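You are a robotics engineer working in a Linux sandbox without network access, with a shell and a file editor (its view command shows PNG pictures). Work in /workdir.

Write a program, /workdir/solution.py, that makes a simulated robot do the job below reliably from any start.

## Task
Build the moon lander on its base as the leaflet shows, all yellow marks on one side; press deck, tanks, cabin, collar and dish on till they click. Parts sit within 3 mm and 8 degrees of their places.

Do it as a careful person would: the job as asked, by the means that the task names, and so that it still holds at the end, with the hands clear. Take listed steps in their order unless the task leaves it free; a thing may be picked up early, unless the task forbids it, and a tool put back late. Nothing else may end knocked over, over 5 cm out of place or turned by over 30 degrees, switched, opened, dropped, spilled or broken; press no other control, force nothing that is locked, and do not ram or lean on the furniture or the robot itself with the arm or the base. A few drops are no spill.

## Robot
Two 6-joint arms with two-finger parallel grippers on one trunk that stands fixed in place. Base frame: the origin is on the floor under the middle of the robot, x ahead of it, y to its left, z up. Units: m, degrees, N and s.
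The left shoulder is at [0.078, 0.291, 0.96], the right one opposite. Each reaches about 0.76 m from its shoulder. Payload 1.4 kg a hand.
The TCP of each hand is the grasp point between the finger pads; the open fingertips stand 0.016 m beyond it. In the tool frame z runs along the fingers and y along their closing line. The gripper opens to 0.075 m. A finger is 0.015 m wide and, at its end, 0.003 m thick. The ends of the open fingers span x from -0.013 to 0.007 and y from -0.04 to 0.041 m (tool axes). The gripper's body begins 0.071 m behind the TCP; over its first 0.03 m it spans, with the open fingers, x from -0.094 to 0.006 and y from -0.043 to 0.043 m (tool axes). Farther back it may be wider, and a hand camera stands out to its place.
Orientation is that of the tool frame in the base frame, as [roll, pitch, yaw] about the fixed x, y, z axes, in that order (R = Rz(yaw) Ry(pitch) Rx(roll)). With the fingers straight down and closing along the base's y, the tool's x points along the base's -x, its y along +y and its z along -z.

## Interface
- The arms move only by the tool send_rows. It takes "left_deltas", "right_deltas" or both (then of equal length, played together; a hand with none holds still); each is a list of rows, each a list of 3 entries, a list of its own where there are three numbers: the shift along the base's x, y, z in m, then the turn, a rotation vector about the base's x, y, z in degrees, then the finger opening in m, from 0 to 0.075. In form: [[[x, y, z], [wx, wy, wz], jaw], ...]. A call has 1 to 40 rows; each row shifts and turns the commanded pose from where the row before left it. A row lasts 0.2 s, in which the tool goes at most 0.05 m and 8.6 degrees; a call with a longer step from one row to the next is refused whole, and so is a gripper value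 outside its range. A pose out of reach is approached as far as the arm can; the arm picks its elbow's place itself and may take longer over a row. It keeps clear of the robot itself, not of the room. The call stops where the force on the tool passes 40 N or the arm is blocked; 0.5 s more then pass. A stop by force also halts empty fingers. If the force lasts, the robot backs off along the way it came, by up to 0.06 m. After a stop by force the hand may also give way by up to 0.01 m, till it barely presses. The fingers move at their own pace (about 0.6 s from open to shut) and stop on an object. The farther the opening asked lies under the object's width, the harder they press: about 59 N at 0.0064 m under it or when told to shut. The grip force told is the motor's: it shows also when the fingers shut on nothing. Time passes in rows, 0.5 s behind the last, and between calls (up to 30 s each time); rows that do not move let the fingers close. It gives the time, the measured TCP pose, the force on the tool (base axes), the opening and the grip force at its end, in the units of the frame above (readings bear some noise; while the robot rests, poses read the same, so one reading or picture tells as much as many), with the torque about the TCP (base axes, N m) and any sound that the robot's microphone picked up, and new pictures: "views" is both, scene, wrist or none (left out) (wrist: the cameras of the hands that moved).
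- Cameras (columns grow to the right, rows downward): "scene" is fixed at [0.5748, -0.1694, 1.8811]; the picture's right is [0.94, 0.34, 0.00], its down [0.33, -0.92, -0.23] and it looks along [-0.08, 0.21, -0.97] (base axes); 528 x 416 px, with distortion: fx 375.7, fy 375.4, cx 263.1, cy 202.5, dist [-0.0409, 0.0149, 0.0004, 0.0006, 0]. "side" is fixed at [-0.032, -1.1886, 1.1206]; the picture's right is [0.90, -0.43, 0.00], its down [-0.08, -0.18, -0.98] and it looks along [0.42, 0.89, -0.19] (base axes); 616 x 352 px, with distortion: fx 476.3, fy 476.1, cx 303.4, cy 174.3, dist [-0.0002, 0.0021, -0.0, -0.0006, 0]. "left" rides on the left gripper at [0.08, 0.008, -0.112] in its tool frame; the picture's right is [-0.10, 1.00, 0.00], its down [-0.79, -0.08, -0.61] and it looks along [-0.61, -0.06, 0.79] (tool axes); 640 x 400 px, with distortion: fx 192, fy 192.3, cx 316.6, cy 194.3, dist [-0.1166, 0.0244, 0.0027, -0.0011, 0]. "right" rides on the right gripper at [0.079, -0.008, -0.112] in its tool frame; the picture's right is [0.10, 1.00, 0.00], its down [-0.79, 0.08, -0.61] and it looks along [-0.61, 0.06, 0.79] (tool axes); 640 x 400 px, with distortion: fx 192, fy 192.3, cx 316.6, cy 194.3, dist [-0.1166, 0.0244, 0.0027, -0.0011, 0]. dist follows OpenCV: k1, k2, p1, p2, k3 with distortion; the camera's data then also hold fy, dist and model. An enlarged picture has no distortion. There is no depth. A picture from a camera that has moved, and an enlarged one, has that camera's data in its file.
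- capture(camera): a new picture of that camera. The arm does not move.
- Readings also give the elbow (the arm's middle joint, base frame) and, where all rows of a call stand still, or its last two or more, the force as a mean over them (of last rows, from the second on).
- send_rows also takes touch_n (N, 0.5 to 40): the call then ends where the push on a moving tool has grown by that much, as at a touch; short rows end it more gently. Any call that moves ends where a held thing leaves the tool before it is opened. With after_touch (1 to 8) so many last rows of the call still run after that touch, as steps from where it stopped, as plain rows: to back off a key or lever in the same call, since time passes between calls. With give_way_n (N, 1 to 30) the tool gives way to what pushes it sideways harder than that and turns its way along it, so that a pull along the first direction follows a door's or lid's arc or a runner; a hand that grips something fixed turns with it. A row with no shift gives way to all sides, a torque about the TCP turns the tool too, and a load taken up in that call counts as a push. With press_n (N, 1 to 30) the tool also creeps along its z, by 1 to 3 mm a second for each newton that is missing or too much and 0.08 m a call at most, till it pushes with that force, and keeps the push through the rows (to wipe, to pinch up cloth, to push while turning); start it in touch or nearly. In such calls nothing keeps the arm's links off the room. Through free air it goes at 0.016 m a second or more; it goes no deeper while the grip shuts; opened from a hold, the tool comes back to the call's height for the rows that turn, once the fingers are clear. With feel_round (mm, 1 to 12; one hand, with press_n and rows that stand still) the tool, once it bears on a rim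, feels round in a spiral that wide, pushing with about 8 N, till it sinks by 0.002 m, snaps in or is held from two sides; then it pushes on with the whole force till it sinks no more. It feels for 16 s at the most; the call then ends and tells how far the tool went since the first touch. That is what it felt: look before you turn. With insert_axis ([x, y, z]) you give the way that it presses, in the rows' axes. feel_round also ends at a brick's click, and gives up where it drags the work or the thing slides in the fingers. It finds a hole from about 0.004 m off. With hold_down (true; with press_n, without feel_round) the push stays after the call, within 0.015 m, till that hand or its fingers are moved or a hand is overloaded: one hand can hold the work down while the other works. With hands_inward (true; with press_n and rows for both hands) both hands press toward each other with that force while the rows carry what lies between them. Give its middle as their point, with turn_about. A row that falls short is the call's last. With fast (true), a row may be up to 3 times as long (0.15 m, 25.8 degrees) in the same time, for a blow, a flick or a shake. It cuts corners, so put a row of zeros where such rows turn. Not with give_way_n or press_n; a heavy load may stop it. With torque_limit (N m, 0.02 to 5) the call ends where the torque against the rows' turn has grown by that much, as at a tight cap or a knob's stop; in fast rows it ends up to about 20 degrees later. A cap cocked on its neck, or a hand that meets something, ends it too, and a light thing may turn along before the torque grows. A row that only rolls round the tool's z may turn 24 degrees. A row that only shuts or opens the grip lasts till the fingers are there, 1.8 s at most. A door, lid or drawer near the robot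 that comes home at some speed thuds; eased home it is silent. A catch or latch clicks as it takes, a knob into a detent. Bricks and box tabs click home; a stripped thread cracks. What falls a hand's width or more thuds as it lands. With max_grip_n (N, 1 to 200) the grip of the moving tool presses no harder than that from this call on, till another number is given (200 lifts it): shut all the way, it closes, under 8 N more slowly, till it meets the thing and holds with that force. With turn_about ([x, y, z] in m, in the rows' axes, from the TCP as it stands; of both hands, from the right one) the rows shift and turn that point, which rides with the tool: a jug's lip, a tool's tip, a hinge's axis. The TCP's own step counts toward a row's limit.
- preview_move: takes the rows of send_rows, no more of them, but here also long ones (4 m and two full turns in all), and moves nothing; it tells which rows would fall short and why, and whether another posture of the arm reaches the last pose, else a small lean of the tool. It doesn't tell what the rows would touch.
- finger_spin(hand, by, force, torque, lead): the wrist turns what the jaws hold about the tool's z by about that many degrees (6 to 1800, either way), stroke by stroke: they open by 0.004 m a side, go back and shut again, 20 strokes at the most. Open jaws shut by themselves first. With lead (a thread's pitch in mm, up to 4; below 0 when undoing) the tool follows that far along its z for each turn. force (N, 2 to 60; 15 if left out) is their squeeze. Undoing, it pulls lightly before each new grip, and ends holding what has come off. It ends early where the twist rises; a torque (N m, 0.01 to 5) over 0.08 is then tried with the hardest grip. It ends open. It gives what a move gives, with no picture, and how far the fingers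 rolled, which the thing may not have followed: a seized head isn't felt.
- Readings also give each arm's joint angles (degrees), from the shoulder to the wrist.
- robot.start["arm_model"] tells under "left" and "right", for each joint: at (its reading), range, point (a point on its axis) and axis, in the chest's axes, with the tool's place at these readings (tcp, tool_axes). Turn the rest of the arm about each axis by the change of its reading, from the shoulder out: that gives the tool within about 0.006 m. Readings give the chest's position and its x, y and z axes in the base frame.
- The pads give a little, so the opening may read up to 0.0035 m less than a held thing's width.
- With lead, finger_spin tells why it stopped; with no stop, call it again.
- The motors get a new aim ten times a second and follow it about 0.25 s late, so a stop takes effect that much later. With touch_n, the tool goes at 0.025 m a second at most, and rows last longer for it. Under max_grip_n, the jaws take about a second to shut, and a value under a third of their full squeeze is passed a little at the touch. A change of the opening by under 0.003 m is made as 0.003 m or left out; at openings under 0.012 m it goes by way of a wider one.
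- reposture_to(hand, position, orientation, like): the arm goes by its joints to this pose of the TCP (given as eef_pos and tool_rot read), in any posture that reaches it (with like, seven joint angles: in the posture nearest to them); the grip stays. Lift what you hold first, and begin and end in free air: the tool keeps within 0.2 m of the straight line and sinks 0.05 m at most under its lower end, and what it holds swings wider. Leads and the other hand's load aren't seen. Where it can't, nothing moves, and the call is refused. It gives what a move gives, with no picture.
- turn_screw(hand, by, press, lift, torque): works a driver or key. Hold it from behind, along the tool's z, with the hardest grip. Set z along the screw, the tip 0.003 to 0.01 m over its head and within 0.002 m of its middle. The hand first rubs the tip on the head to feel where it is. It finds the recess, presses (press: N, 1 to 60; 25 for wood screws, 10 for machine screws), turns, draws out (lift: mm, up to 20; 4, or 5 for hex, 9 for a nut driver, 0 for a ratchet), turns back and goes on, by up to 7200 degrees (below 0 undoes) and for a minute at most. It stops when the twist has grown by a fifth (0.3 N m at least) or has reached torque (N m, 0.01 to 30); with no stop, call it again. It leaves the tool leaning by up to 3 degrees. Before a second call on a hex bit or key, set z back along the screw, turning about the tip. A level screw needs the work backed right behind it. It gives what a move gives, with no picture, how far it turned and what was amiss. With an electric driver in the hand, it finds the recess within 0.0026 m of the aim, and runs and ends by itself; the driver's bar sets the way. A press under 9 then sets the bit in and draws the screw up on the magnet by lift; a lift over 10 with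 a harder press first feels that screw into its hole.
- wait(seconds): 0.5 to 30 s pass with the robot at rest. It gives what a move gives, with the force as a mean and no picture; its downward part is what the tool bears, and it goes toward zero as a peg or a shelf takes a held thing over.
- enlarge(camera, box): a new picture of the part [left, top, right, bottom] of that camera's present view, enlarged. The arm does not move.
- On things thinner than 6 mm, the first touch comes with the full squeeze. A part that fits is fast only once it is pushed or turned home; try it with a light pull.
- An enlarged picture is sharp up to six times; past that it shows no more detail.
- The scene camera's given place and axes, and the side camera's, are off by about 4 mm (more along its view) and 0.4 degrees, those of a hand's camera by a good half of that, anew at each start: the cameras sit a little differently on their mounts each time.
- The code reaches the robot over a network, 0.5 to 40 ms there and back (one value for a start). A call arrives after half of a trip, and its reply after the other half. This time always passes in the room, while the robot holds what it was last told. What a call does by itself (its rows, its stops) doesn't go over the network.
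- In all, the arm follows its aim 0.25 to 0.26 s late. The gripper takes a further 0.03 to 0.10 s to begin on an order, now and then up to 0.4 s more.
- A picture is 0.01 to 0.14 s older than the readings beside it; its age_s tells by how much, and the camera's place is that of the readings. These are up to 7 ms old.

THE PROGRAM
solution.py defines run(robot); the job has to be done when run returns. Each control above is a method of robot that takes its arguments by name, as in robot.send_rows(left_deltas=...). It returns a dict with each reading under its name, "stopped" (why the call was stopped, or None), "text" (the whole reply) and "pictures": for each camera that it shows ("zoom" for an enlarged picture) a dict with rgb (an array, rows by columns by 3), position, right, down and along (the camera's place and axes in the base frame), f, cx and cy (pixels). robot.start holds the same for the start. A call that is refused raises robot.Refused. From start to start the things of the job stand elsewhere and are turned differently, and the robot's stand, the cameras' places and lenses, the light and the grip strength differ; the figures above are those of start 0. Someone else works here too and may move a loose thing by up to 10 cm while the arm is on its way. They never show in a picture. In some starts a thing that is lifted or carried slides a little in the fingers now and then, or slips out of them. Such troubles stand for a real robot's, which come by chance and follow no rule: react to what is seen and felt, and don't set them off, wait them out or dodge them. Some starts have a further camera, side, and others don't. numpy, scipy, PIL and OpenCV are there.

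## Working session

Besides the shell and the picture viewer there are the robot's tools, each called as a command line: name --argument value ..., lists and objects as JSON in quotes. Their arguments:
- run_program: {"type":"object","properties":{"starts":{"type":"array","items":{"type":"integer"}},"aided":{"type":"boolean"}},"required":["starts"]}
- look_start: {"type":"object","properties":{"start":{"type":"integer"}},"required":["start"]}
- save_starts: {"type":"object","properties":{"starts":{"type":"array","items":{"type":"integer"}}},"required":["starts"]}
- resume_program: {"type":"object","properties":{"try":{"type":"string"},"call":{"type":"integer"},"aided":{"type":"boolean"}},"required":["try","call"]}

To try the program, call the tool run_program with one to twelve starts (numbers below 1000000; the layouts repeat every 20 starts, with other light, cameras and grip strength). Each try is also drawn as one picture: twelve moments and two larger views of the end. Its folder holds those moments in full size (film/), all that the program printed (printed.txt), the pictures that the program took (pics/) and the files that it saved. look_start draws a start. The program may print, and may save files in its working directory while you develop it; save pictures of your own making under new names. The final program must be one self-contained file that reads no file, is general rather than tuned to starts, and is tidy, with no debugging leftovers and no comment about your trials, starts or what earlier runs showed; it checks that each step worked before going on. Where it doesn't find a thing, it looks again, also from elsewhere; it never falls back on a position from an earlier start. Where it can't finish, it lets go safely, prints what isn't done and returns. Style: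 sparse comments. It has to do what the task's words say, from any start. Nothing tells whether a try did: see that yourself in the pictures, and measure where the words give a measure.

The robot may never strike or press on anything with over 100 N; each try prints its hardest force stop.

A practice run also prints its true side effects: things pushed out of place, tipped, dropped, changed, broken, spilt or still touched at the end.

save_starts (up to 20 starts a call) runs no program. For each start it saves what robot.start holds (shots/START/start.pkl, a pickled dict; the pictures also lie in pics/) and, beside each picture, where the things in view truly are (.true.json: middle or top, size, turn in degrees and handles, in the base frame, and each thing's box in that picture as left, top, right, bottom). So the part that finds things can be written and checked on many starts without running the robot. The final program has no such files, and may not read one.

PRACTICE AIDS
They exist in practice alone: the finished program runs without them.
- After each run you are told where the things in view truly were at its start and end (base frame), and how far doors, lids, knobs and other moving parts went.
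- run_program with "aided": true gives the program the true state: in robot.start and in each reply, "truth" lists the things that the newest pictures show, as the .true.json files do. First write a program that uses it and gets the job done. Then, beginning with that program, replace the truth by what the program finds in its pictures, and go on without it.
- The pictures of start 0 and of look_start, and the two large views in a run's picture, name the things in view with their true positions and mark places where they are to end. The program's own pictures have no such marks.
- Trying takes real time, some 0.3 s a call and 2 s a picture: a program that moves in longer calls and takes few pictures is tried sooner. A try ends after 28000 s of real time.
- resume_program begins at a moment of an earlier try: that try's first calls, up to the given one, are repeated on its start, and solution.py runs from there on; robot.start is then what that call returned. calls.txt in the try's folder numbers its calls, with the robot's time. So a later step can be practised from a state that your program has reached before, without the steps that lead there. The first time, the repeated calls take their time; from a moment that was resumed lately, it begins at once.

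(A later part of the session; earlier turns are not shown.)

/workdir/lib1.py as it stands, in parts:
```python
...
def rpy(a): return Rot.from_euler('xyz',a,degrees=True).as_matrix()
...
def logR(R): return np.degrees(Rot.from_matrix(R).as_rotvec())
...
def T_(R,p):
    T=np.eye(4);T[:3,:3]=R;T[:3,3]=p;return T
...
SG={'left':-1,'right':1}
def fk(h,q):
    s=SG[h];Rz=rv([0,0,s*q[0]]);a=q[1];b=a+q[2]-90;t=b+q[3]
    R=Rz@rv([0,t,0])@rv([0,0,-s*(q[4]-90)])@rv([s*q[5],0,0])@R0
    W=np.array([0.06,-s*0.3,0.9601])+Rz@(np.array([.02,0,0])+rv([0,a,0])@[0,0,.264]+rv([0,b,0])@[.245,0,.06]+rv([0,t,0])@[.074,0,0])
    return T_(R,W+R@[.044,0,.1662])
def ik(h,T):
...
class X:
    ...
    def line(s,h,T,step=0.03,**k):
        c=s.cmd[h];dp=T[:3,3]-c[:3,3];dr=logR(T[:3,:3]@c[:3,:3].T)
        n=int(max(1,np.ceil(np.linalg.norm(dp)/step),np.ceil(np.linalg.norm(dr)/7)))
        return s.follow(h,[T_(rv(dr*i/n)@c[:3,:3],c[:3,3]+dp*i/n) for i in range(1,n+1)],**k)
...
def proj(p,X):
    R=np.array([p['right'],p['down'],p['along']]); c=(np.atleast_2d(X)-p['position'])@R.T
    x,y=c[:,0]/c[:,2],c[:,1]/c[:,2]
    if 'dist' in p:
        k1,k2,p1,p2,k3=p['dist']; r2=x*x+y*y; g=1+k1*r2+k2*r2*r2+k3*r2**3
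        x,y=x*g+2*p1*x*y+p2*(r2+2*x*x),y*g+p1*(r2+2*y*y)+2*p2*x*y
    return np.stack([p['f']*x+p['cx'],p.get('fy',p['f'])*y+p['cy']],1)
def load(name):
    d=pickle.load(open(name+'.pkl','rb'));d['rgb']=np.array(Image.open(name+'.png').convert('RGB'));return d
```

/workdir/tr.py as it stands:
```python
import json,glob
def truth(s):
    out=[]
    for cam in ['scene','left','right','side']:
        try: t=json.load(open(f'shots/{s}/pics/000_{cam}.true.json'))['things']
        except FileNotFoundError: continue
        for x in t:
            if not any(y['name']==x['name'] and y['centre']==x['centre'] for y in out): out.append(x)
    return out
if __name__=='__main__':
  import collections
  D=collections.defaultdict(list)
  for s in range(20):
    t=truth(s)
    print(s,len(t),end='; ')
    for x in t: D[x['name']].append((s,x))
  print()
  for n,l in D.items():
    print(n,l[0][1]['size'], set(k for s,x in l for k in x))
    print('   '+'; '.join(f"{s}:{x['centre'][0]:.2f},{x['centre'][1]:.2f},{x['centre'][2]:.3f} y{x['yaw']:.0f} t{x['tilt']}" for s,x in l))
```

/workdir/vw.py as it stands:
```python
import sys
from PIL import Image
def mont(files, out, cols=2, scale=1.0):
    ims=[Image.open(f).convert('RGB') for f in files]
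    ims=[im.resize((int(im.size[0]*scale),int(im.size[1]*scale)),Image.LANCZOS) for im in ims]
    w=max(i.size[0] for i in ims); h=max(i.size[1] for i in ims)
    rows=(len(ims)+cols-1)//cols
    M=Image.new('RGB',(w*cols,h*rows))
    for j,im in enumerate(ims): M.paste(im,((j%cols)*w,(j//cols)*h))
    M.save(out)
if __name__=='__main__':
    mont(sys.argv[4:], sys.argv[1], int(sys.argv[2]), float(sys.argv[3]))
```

View /workdir/v/a.png

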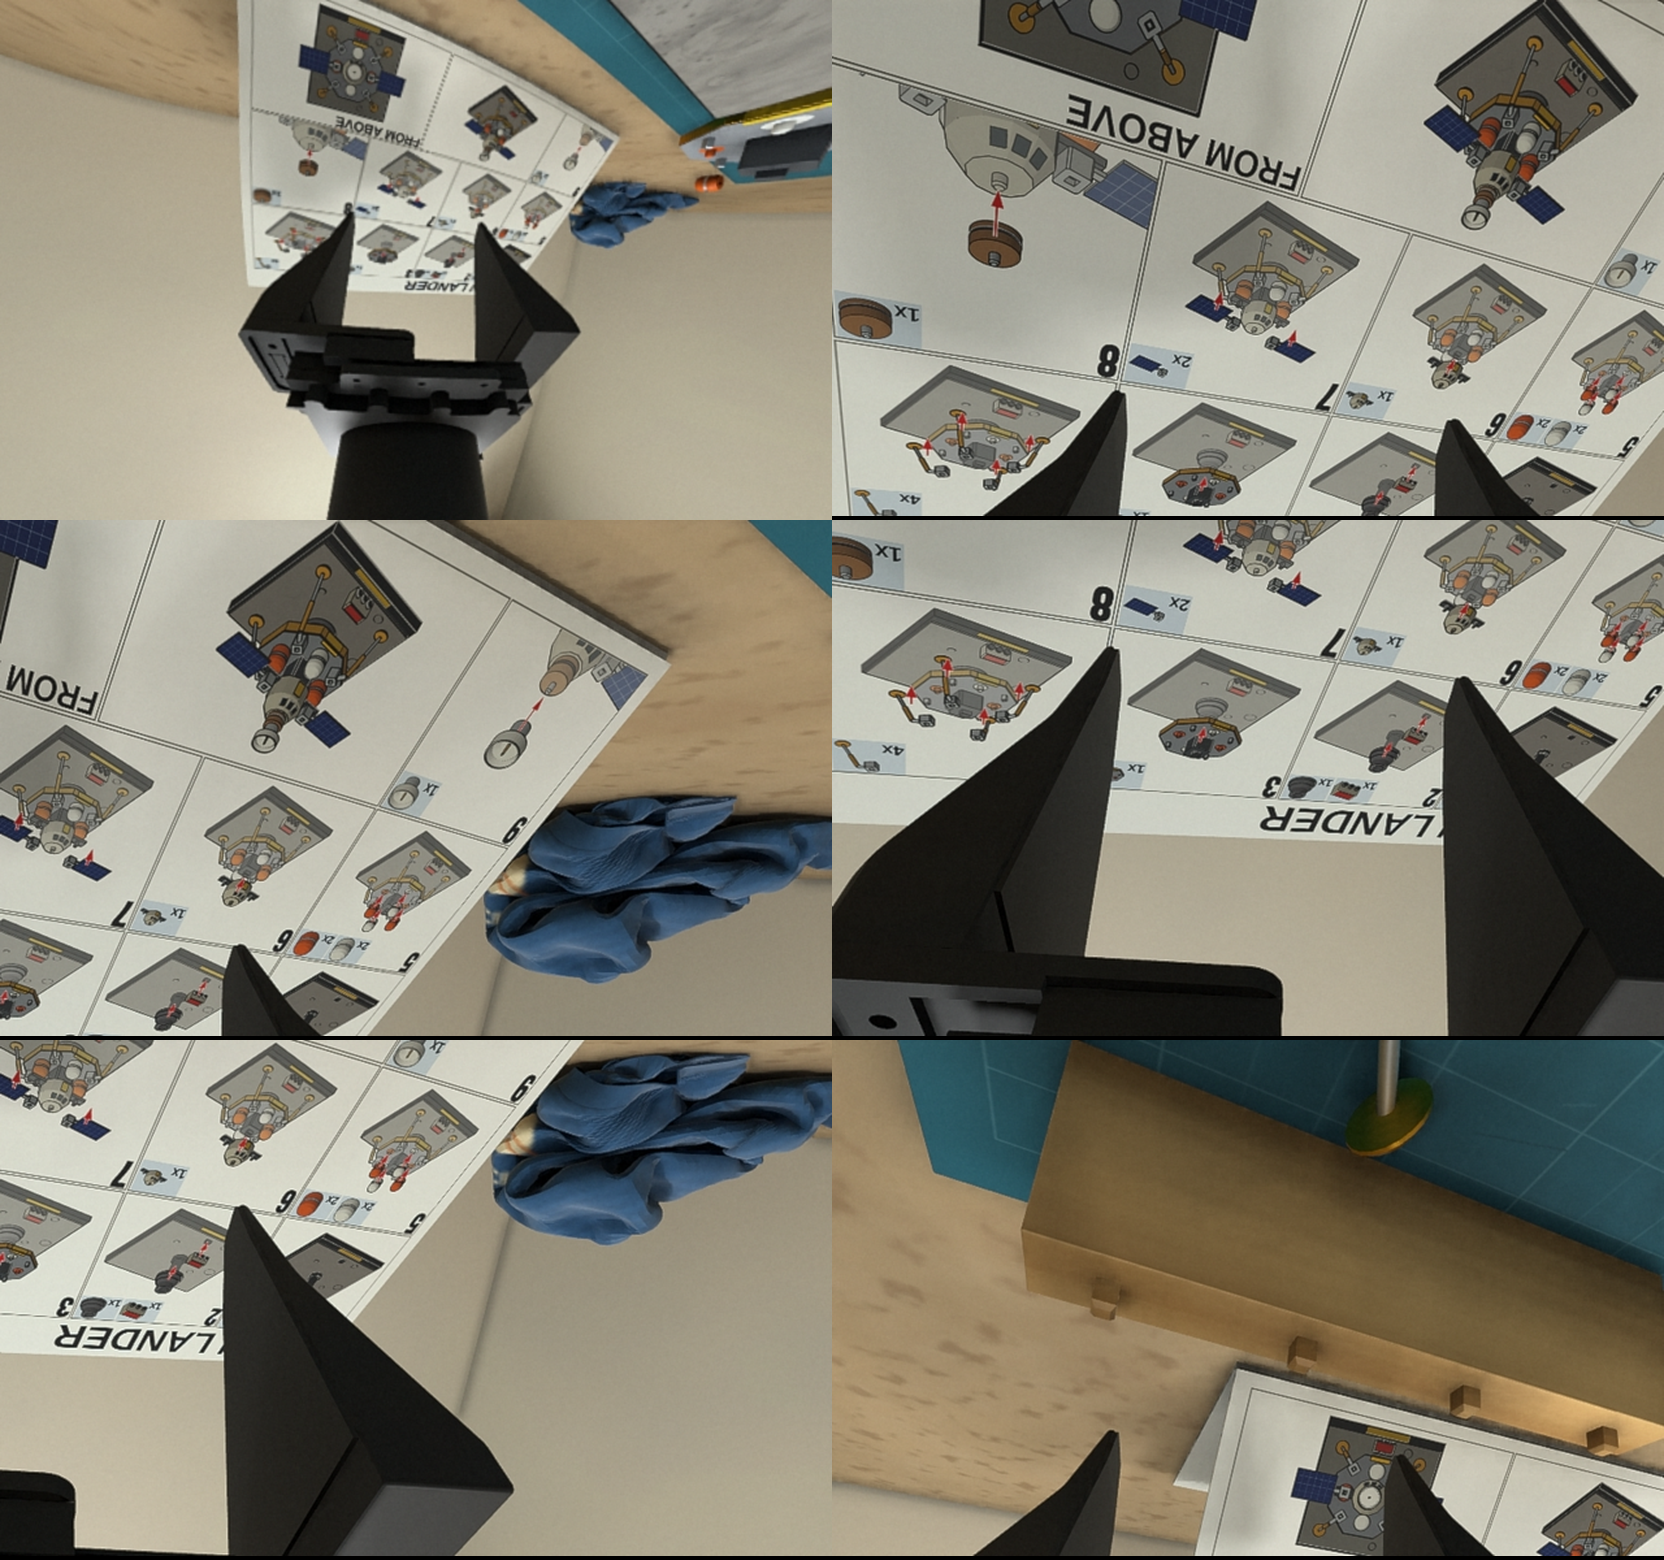

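```bash
cd /workdir; R=runs/004_start0; python3 vw.py v/a.png 3 1 $R/leg[0-2].png $R/collar[0-2].png $R/rover[0-2].png $R/dish[0-2].png $R/wing[0-2].png;  python3 vw.py v/b.png 3 1 $R/bell[0-2].png $R/cabin[0-2].png $R/deck[0-2].png $R/post[0-2].png $R/tank1.png $R/ltank.png $R/peg1.png
```

```text
(no output)
```

View /workdir/v/a.png

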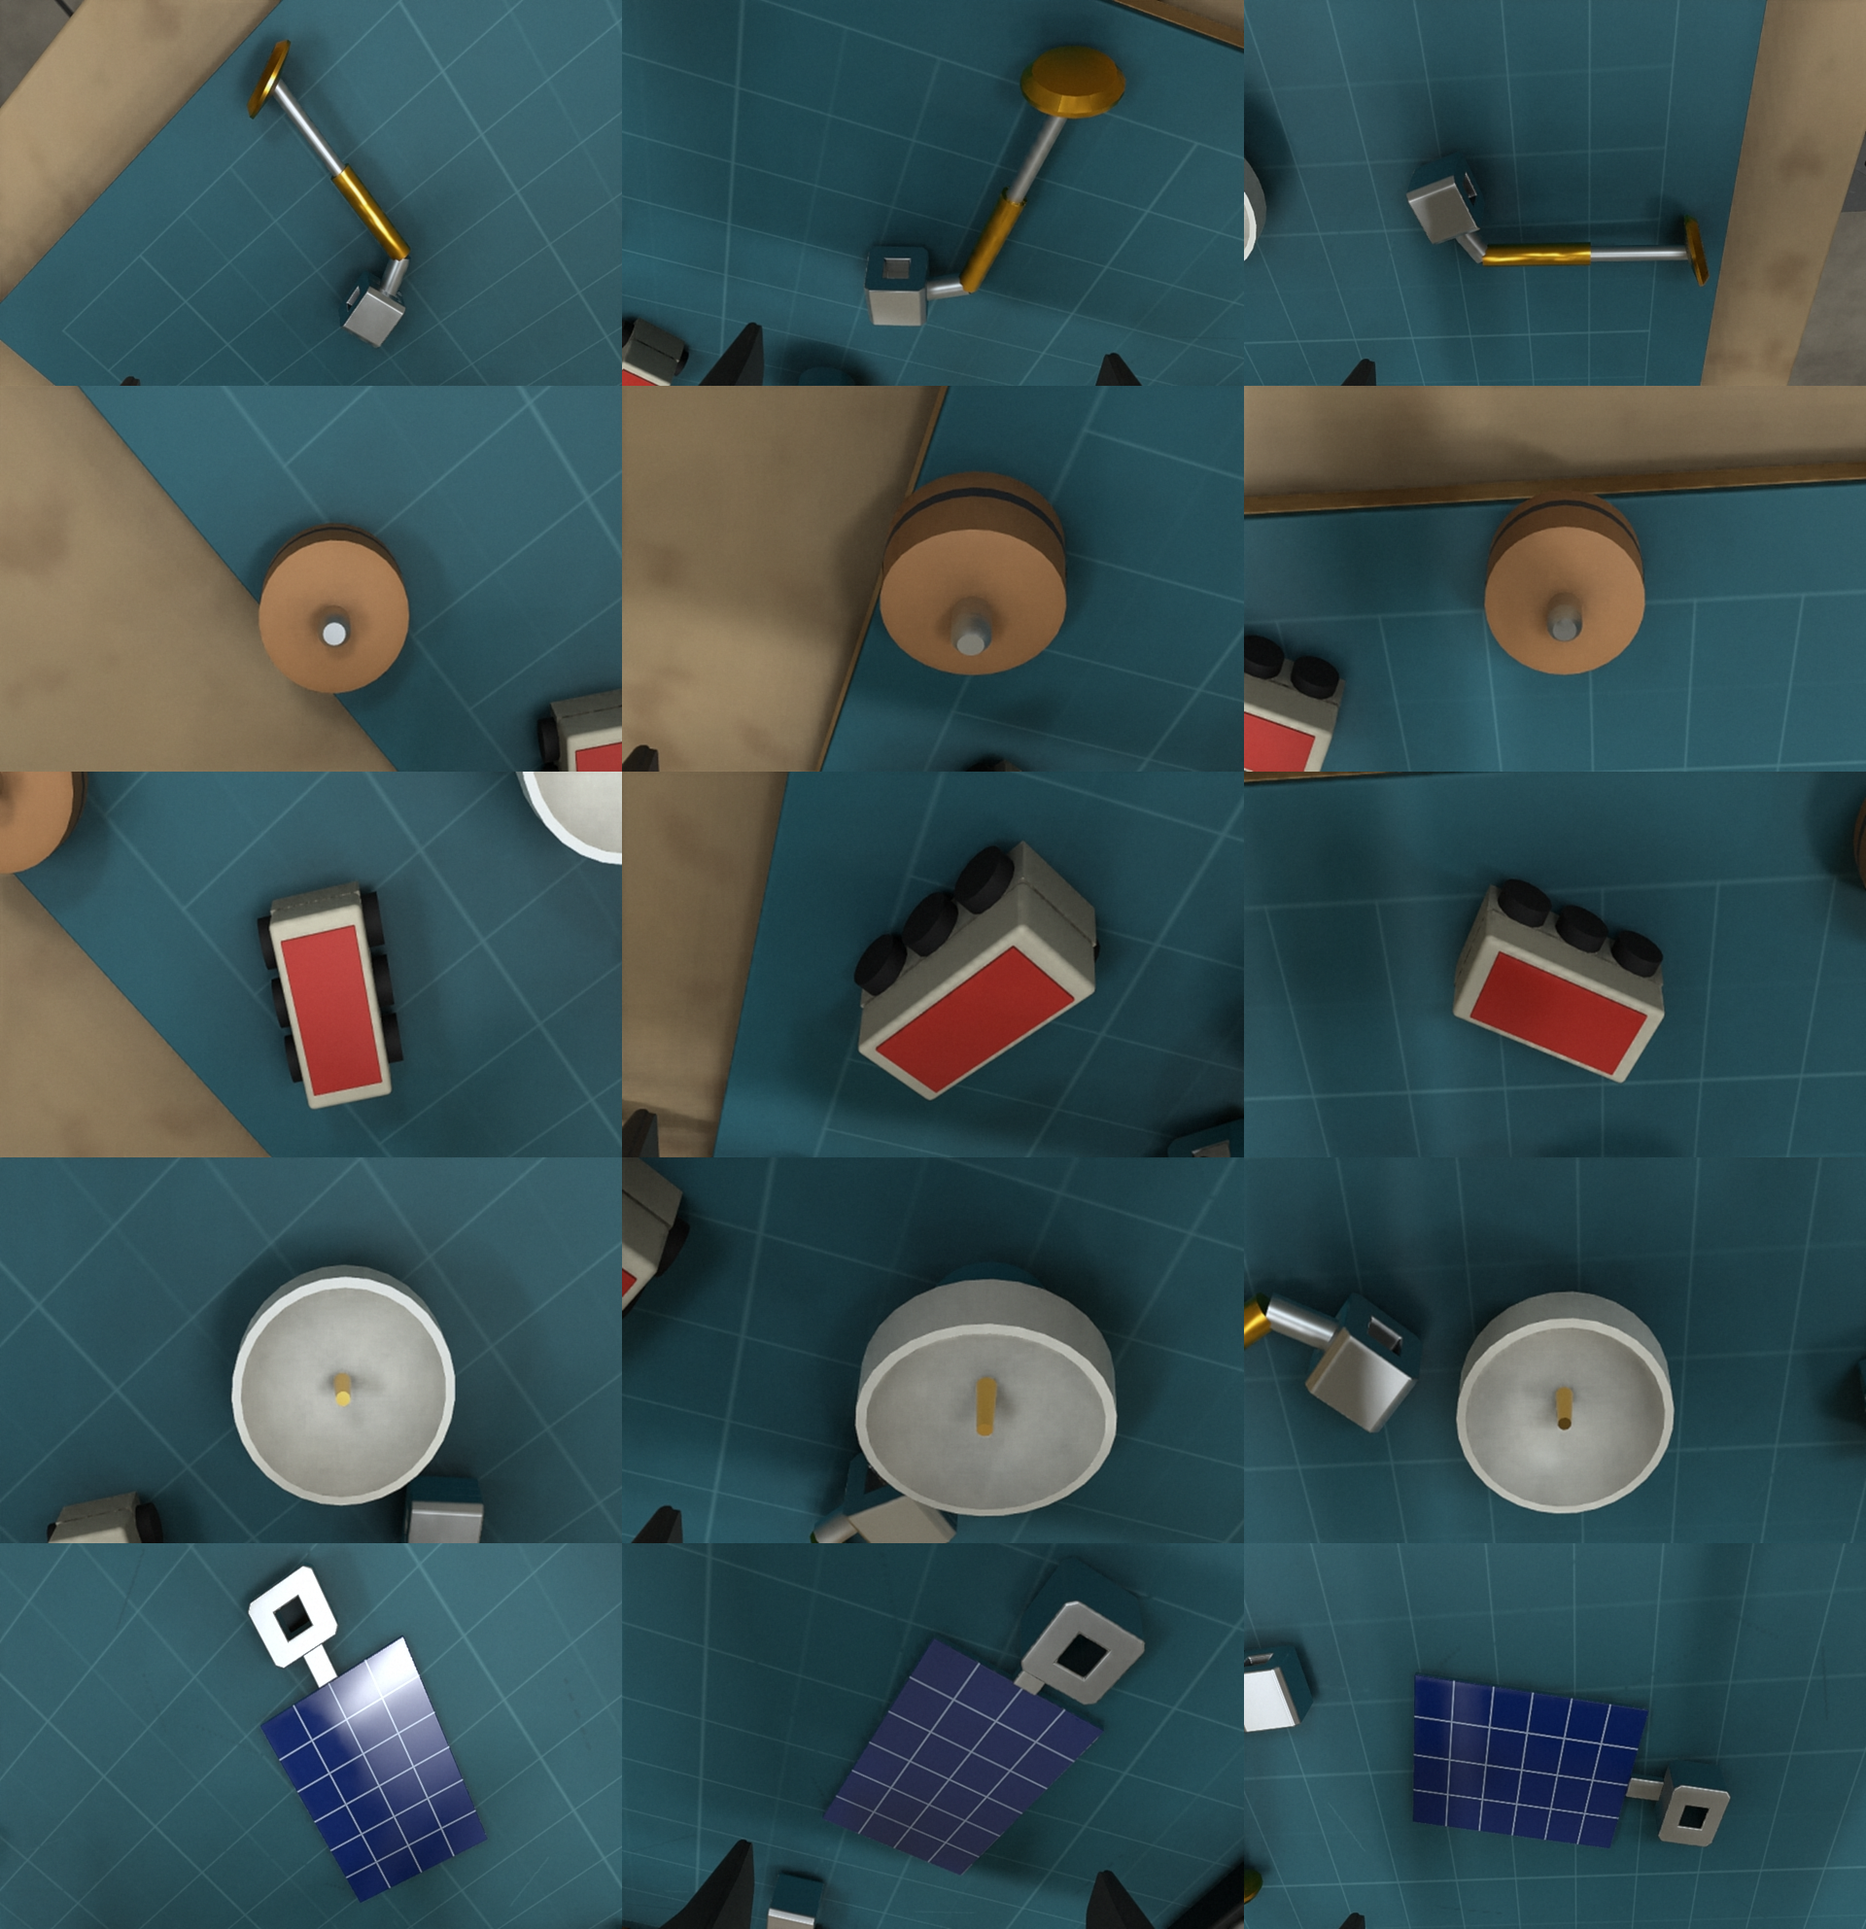

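View /workdir/v/b.png

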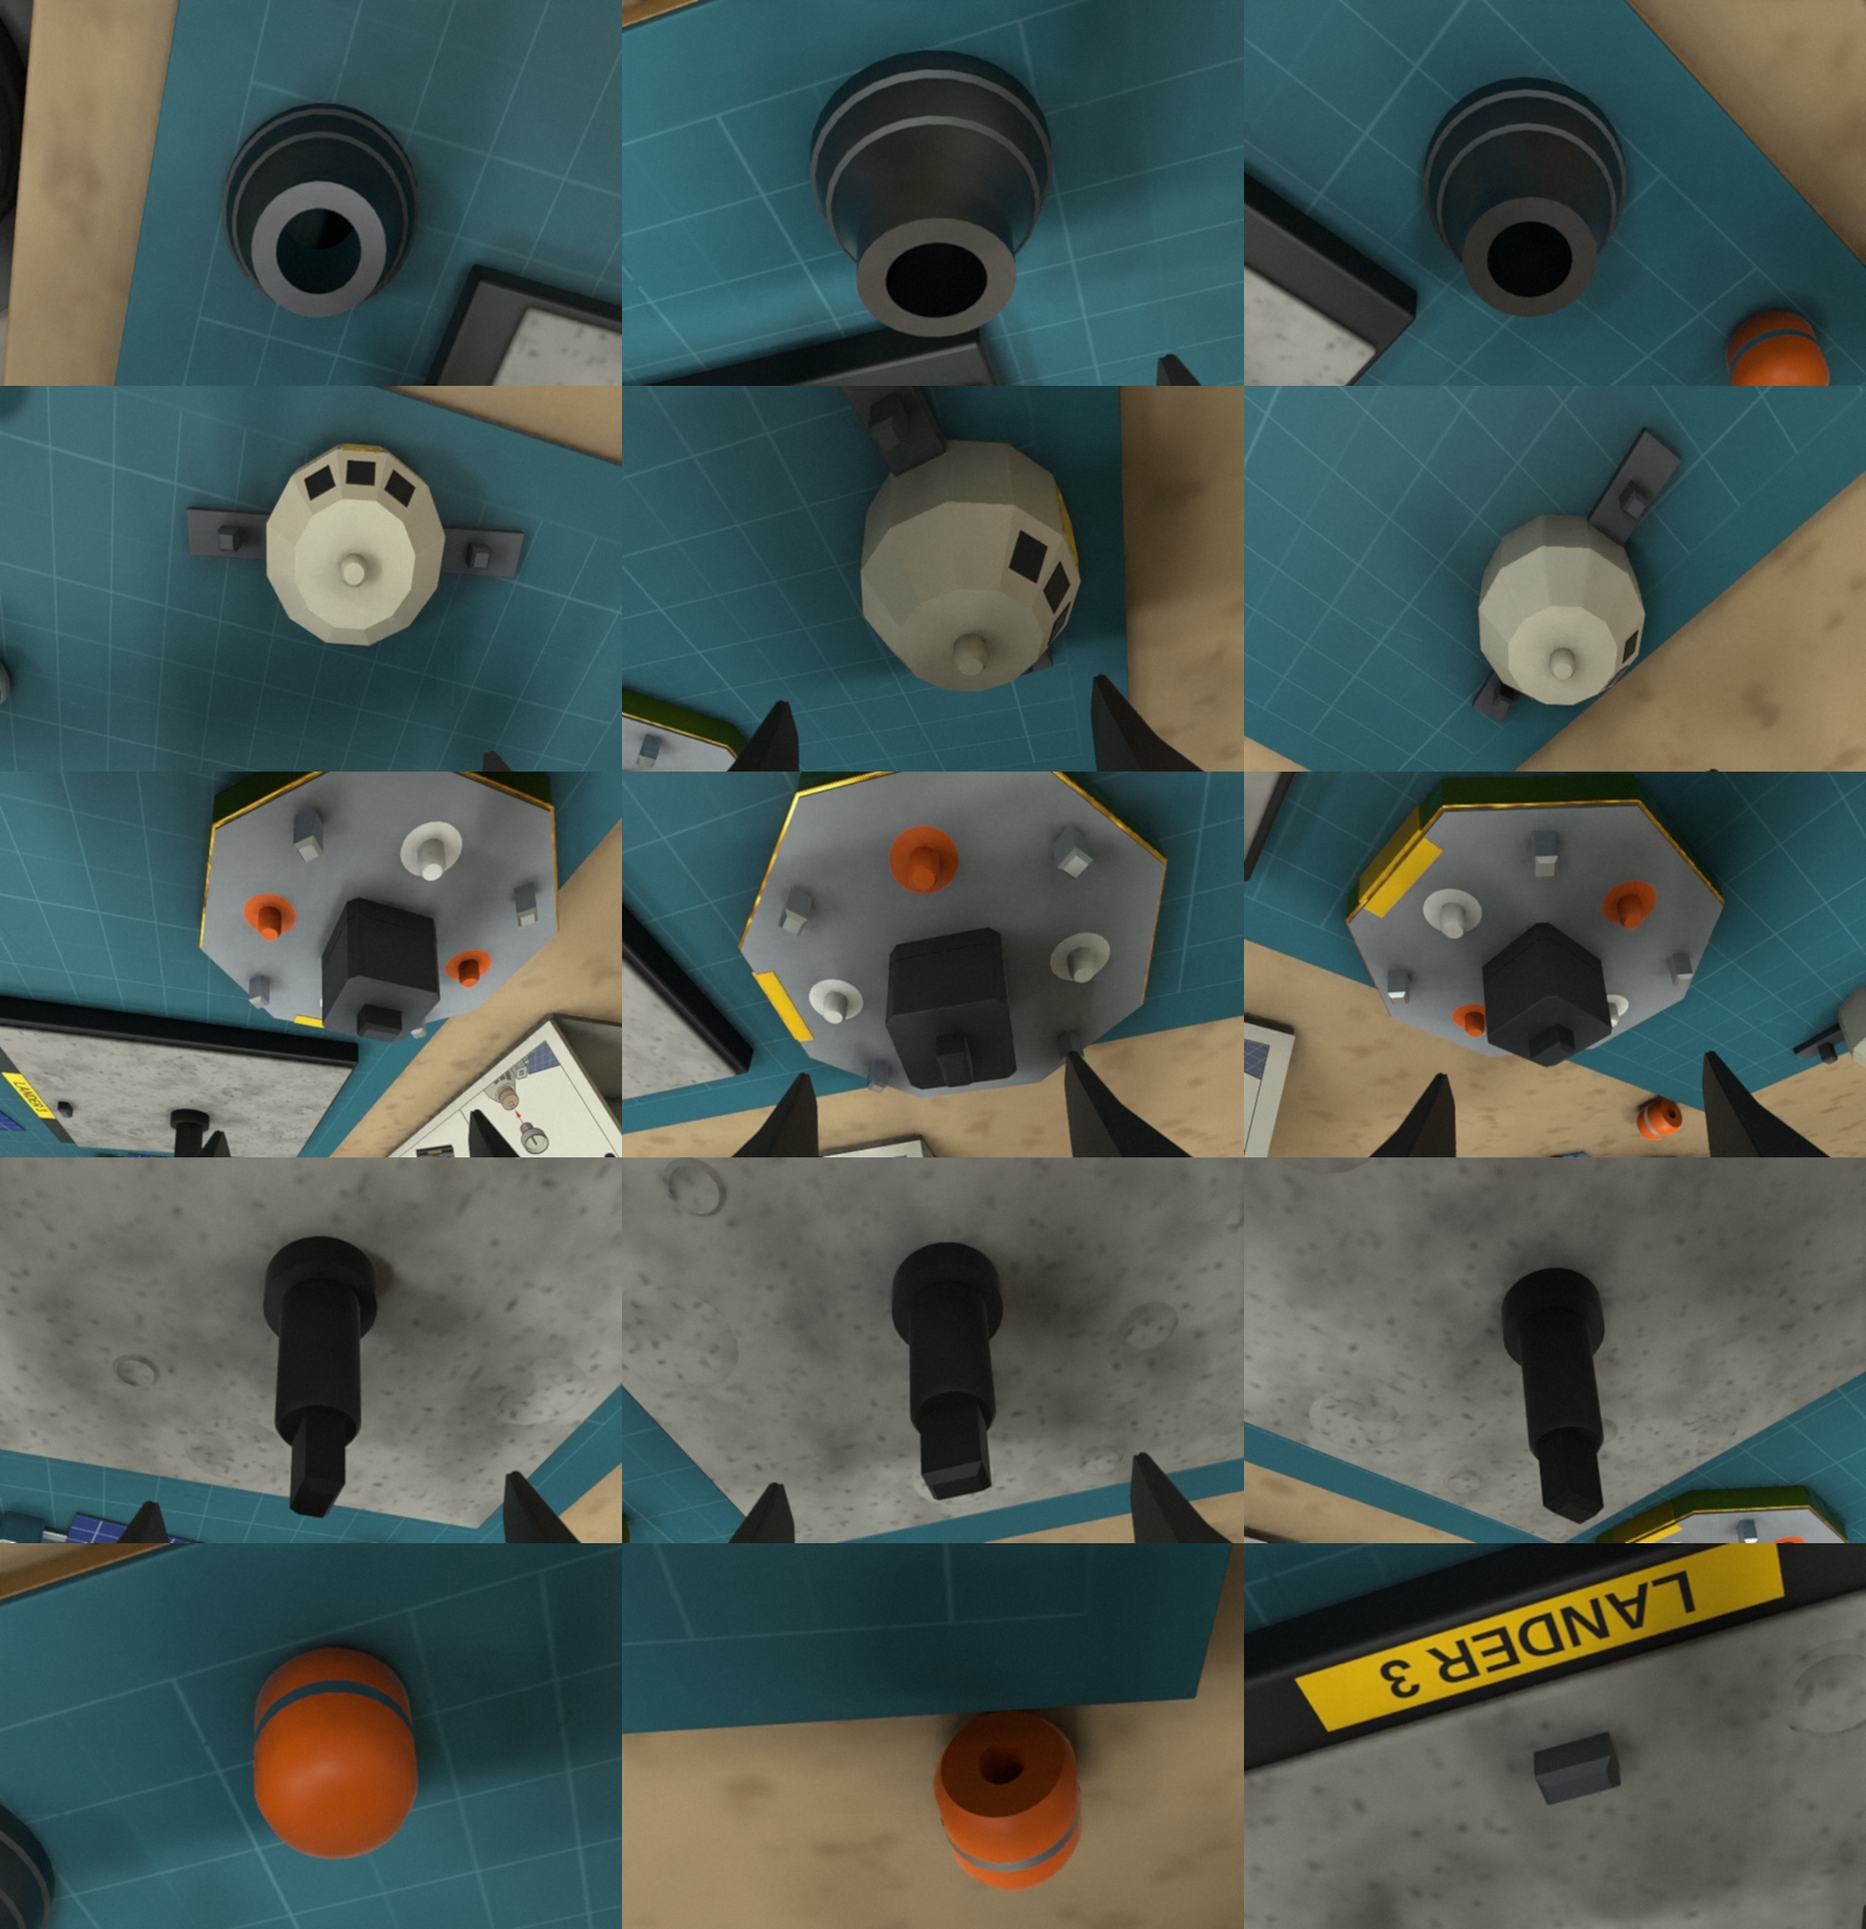

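```bash
cd /workdir
cat > k1.py <<'E'
from lib1 import *
L=pickle.load(open('runs/004_start0/log.pkl','rb'))
def jac(h,q):
    T=fk(h,q);J=np.zeros((6,6))
    for i in range(6):
        d=np.zeros(6);d[i]=1e-3;U=fk(h,q+d)
        J[:3,i]=(U[:3,3]-T[:3,3])/np.radians(1e-3);J[3:,i]=logR(U[:3,:3]@T[:3,:3].T)/1e-3
    return J
for h in SG:
    E=[];Tq=[]
    for l in L:
        if l['h']!=h: continue
        r=l['read'];q=ik(h,T_(rpy(r[h+'_tool_rot']),r[h+'_eef_pos']));qc=ik(h,l['cmd'])
        E.append(np.radians(q-qc));Tq.append(jac(h,q).T@np.r_[r[h+'_contact_force'],r[h+'_torque']])
    E=np.array(E);Tq=np.array(Tq)
    for i in range(6):
        c=np.polyfit(E[:,i],Tq[:,i],1);print(h,i,c,np.std(Tq[:,i]-np.polyval(c,E[:,i])),np.degrees(np.percentile(E[:,i],[0,20,50,80,100])))
E
python3 k1.py; R=runs/004_start0; python3 vw.py v/a.png 2 1.5 $R/sd9.png $R/sd10.png $R/sd11.png $R/sd12.png $R/sd14.png $R/sd15.png; which gcc cc g++; python3 -c "import numba"; python3 -c "import torch";python3 -c "import matplotlib"; python3 -V
```

```text
left 0 [-17.3497  -0.0398] 0.2975241408625491 [-0.34   -0.2579  0.0861  0.3478  0.5631]
left 1 [-17.3113   0.2993] 0.32648375326691764 [-1.6932 -1.3143  0.3609  1.8586  2.2478]
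left 2 [51.3975  0.0639] 0.7318215018675027 [-1.7474 -0.717  -0.1647  1.1296  1.741 ]
left 3 [-25.1954   0.1838] 0.7903841387544619 [-2.384  -1.7411  0.535   1.7451  2.6265]
left 4 [2.3094 0.0156] 0.07956844902230681 [-2.1695 -1.3888 -0.4827  1.0908  1.6894]
left 5 [1.73   0.0048] 0.11452206601738814 [-3.04   -2.9031 -2.279   2.4497  3.0847]
right 0 [28.0343  0.0923] 0.15283541484254903 [-0.5125 -0.4591 -0.3651  0.2988  0.472 ]
right 1 [-17.5531   0.1226] 0.42388388813080935 [-1.7731 -1.4228 -0.9895  1.3292  2.1451]
right 2 [55.9739 -0.2159] 0.5257831574429306 [-1.3971 -0.7254  0.3852  1.6144  2.0009]
right 3 [-13.1045   0.2053] 0.7986104407570611 [-3.6074 -1.9091 -0.6539  2.1959  2.9318]
right 4 [0.6485 0.0124] 0.08120003707265457 [-0.8566 -0.7084 -0.3552  0.8936  1.059 ]
right 5 [ 2.9835 -0.006 ] 0.09290387582170119 [-2.7283 -1.9439 -0.1245  2.7205  2.9386]
Python 3.13.15which: no gcc in (/usr/local/sbin:/usr/local/bin:/usr/sbin:/usr/bin:/sbin:/bin)
which: no cc in (/usr/local/sbin:/usr/local/bin:/usr/sbin:/usr/bin:/sbin:/bin)
which: no g++ in (/usr/local/sbin:/usr/local/bin:/usr/sbin:/usr/bin:/sbin:/bin)
Traceback (most recent call last):
  File "<string>", line 1, in <module>
    import numba
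ModuleNotFoundError: No module named 'numba'
Traceback (most recent call last):
  File "<string>", line 1, in <module>
    import torch
ModuleNotFoundError: No module named 'torch'
Traceback (most recent call last):
  File "<string>", line 1, in <module>
    import matplotlib
ModuleNotFoundError: No module named 'matplotlib'
```

View /workdir/v/a.png

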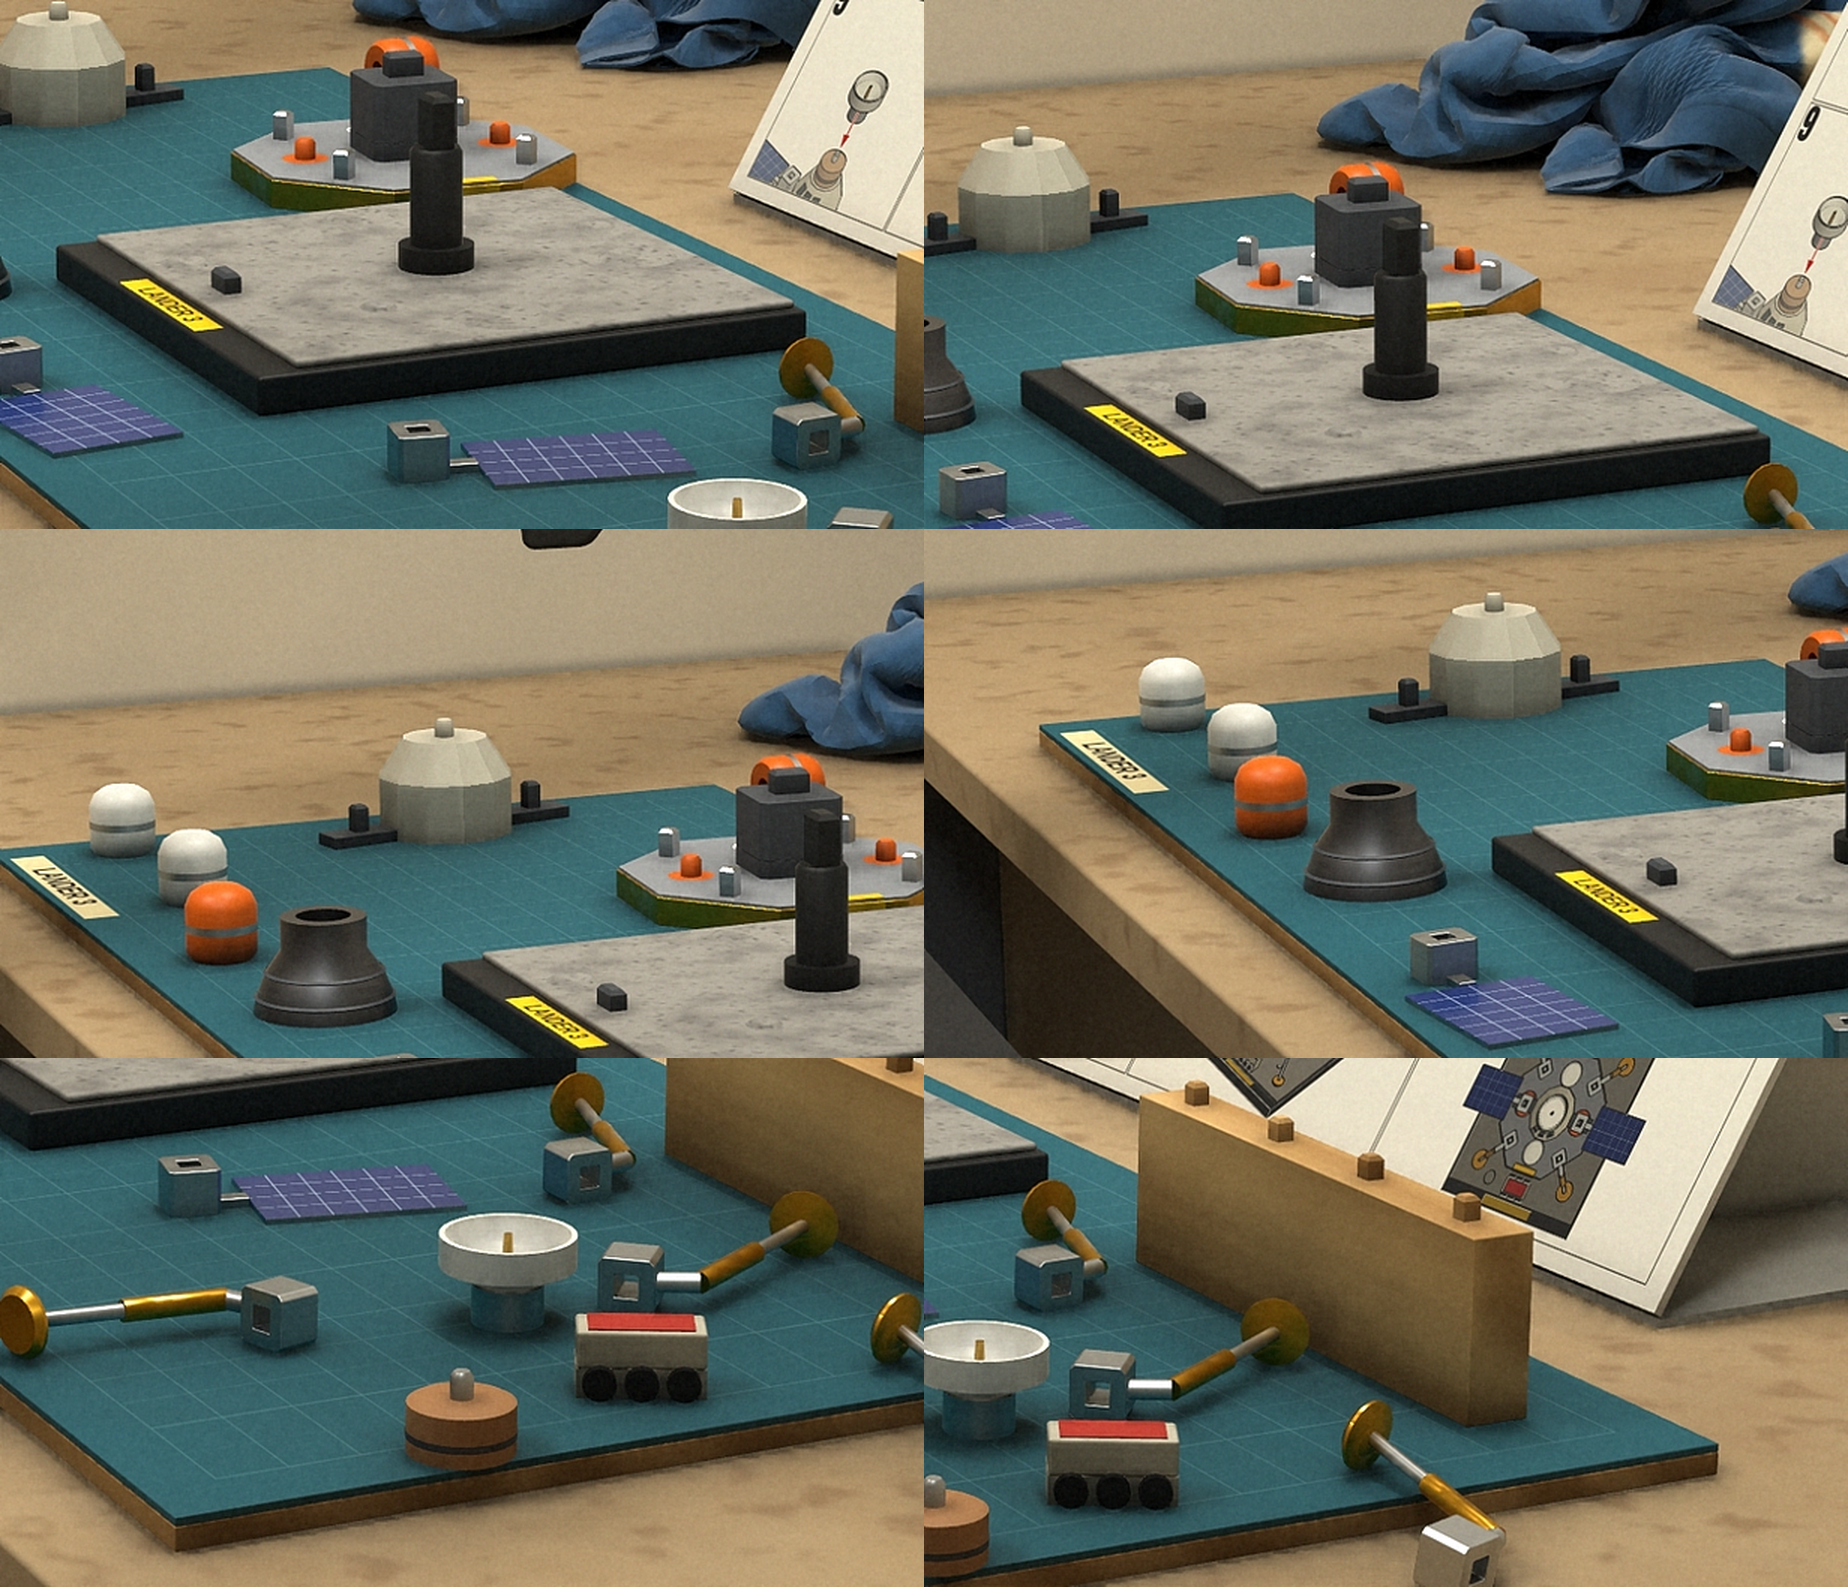

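```bash
cd /workdir; cat > k2.py <<'E'
from lib1 import *
import sys
R='runs/004_start0/'
def ortho(p,O,U,V,w,h,res):
    u,v=np.meshgrid((np.arange(w)-w/2)*res,(np.arange(h)-h/2)*res)
    P=np.array(O)+u[...,None]*U+v[...,None]*V
    m=proj(p,P.reshape(-1,3)).reshape(h,w,2).astype(np.float32)
    return cv2.remap(p['rgb'],m[...,0],m[...,1],cv2.INTER_CUBIC)
def grid(im,res,step=0.01):
    h,w=im.shape[:2];im=im.copy()
    for k in range(-40,41):
        x=int(w/2+k*step/res);y=int(h/2+k*step/res)
        o=im.copy();cv2.line(o,(x,0),(x,h),(255,255,0),1);cv2.line(o,(0,y),(w,y),(255,255,0),1)
        im=cv2.addWeighted(o,0.35 if k%5==0 else 0.12,im,0.65 if k%5==0 else 0.88,0)
    return im
X_,Y_,Z_=np.eye(3)
if __name__=='__main__':
    def inter(p,uv,z):
        d=np.array([(uv[0]-p['cx'])/p['f'],(uv[1]-p['cy'])/p['f'],1])@np.array([p['right'],p['down'],p['along']])
        return p['position']+d*(z-p['position'][2])/d[2]
    tiles=[load(R+f'sc{i}') for i in range(9)]
    acc=ortho(load(R+'sc'),[0.53,0.09,0.749],-Y_,-X_,1900,800,0.0005)
    for p in tiles:
        o=ortho(p,[0.53,0.09,0.749],-Y_,-X_,1900,800,0.0005);m=cv2.erode((o.sum(2)>0).astype(np.uint8),np.ones((7,7)))>0;acc[m]=o[m]
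    Image.fromarray(np.clip(acc*1.3,0,255).astype(np.uint8)).save('v/a.png')
E
python3 k2.py
```

```text
(no output)
```

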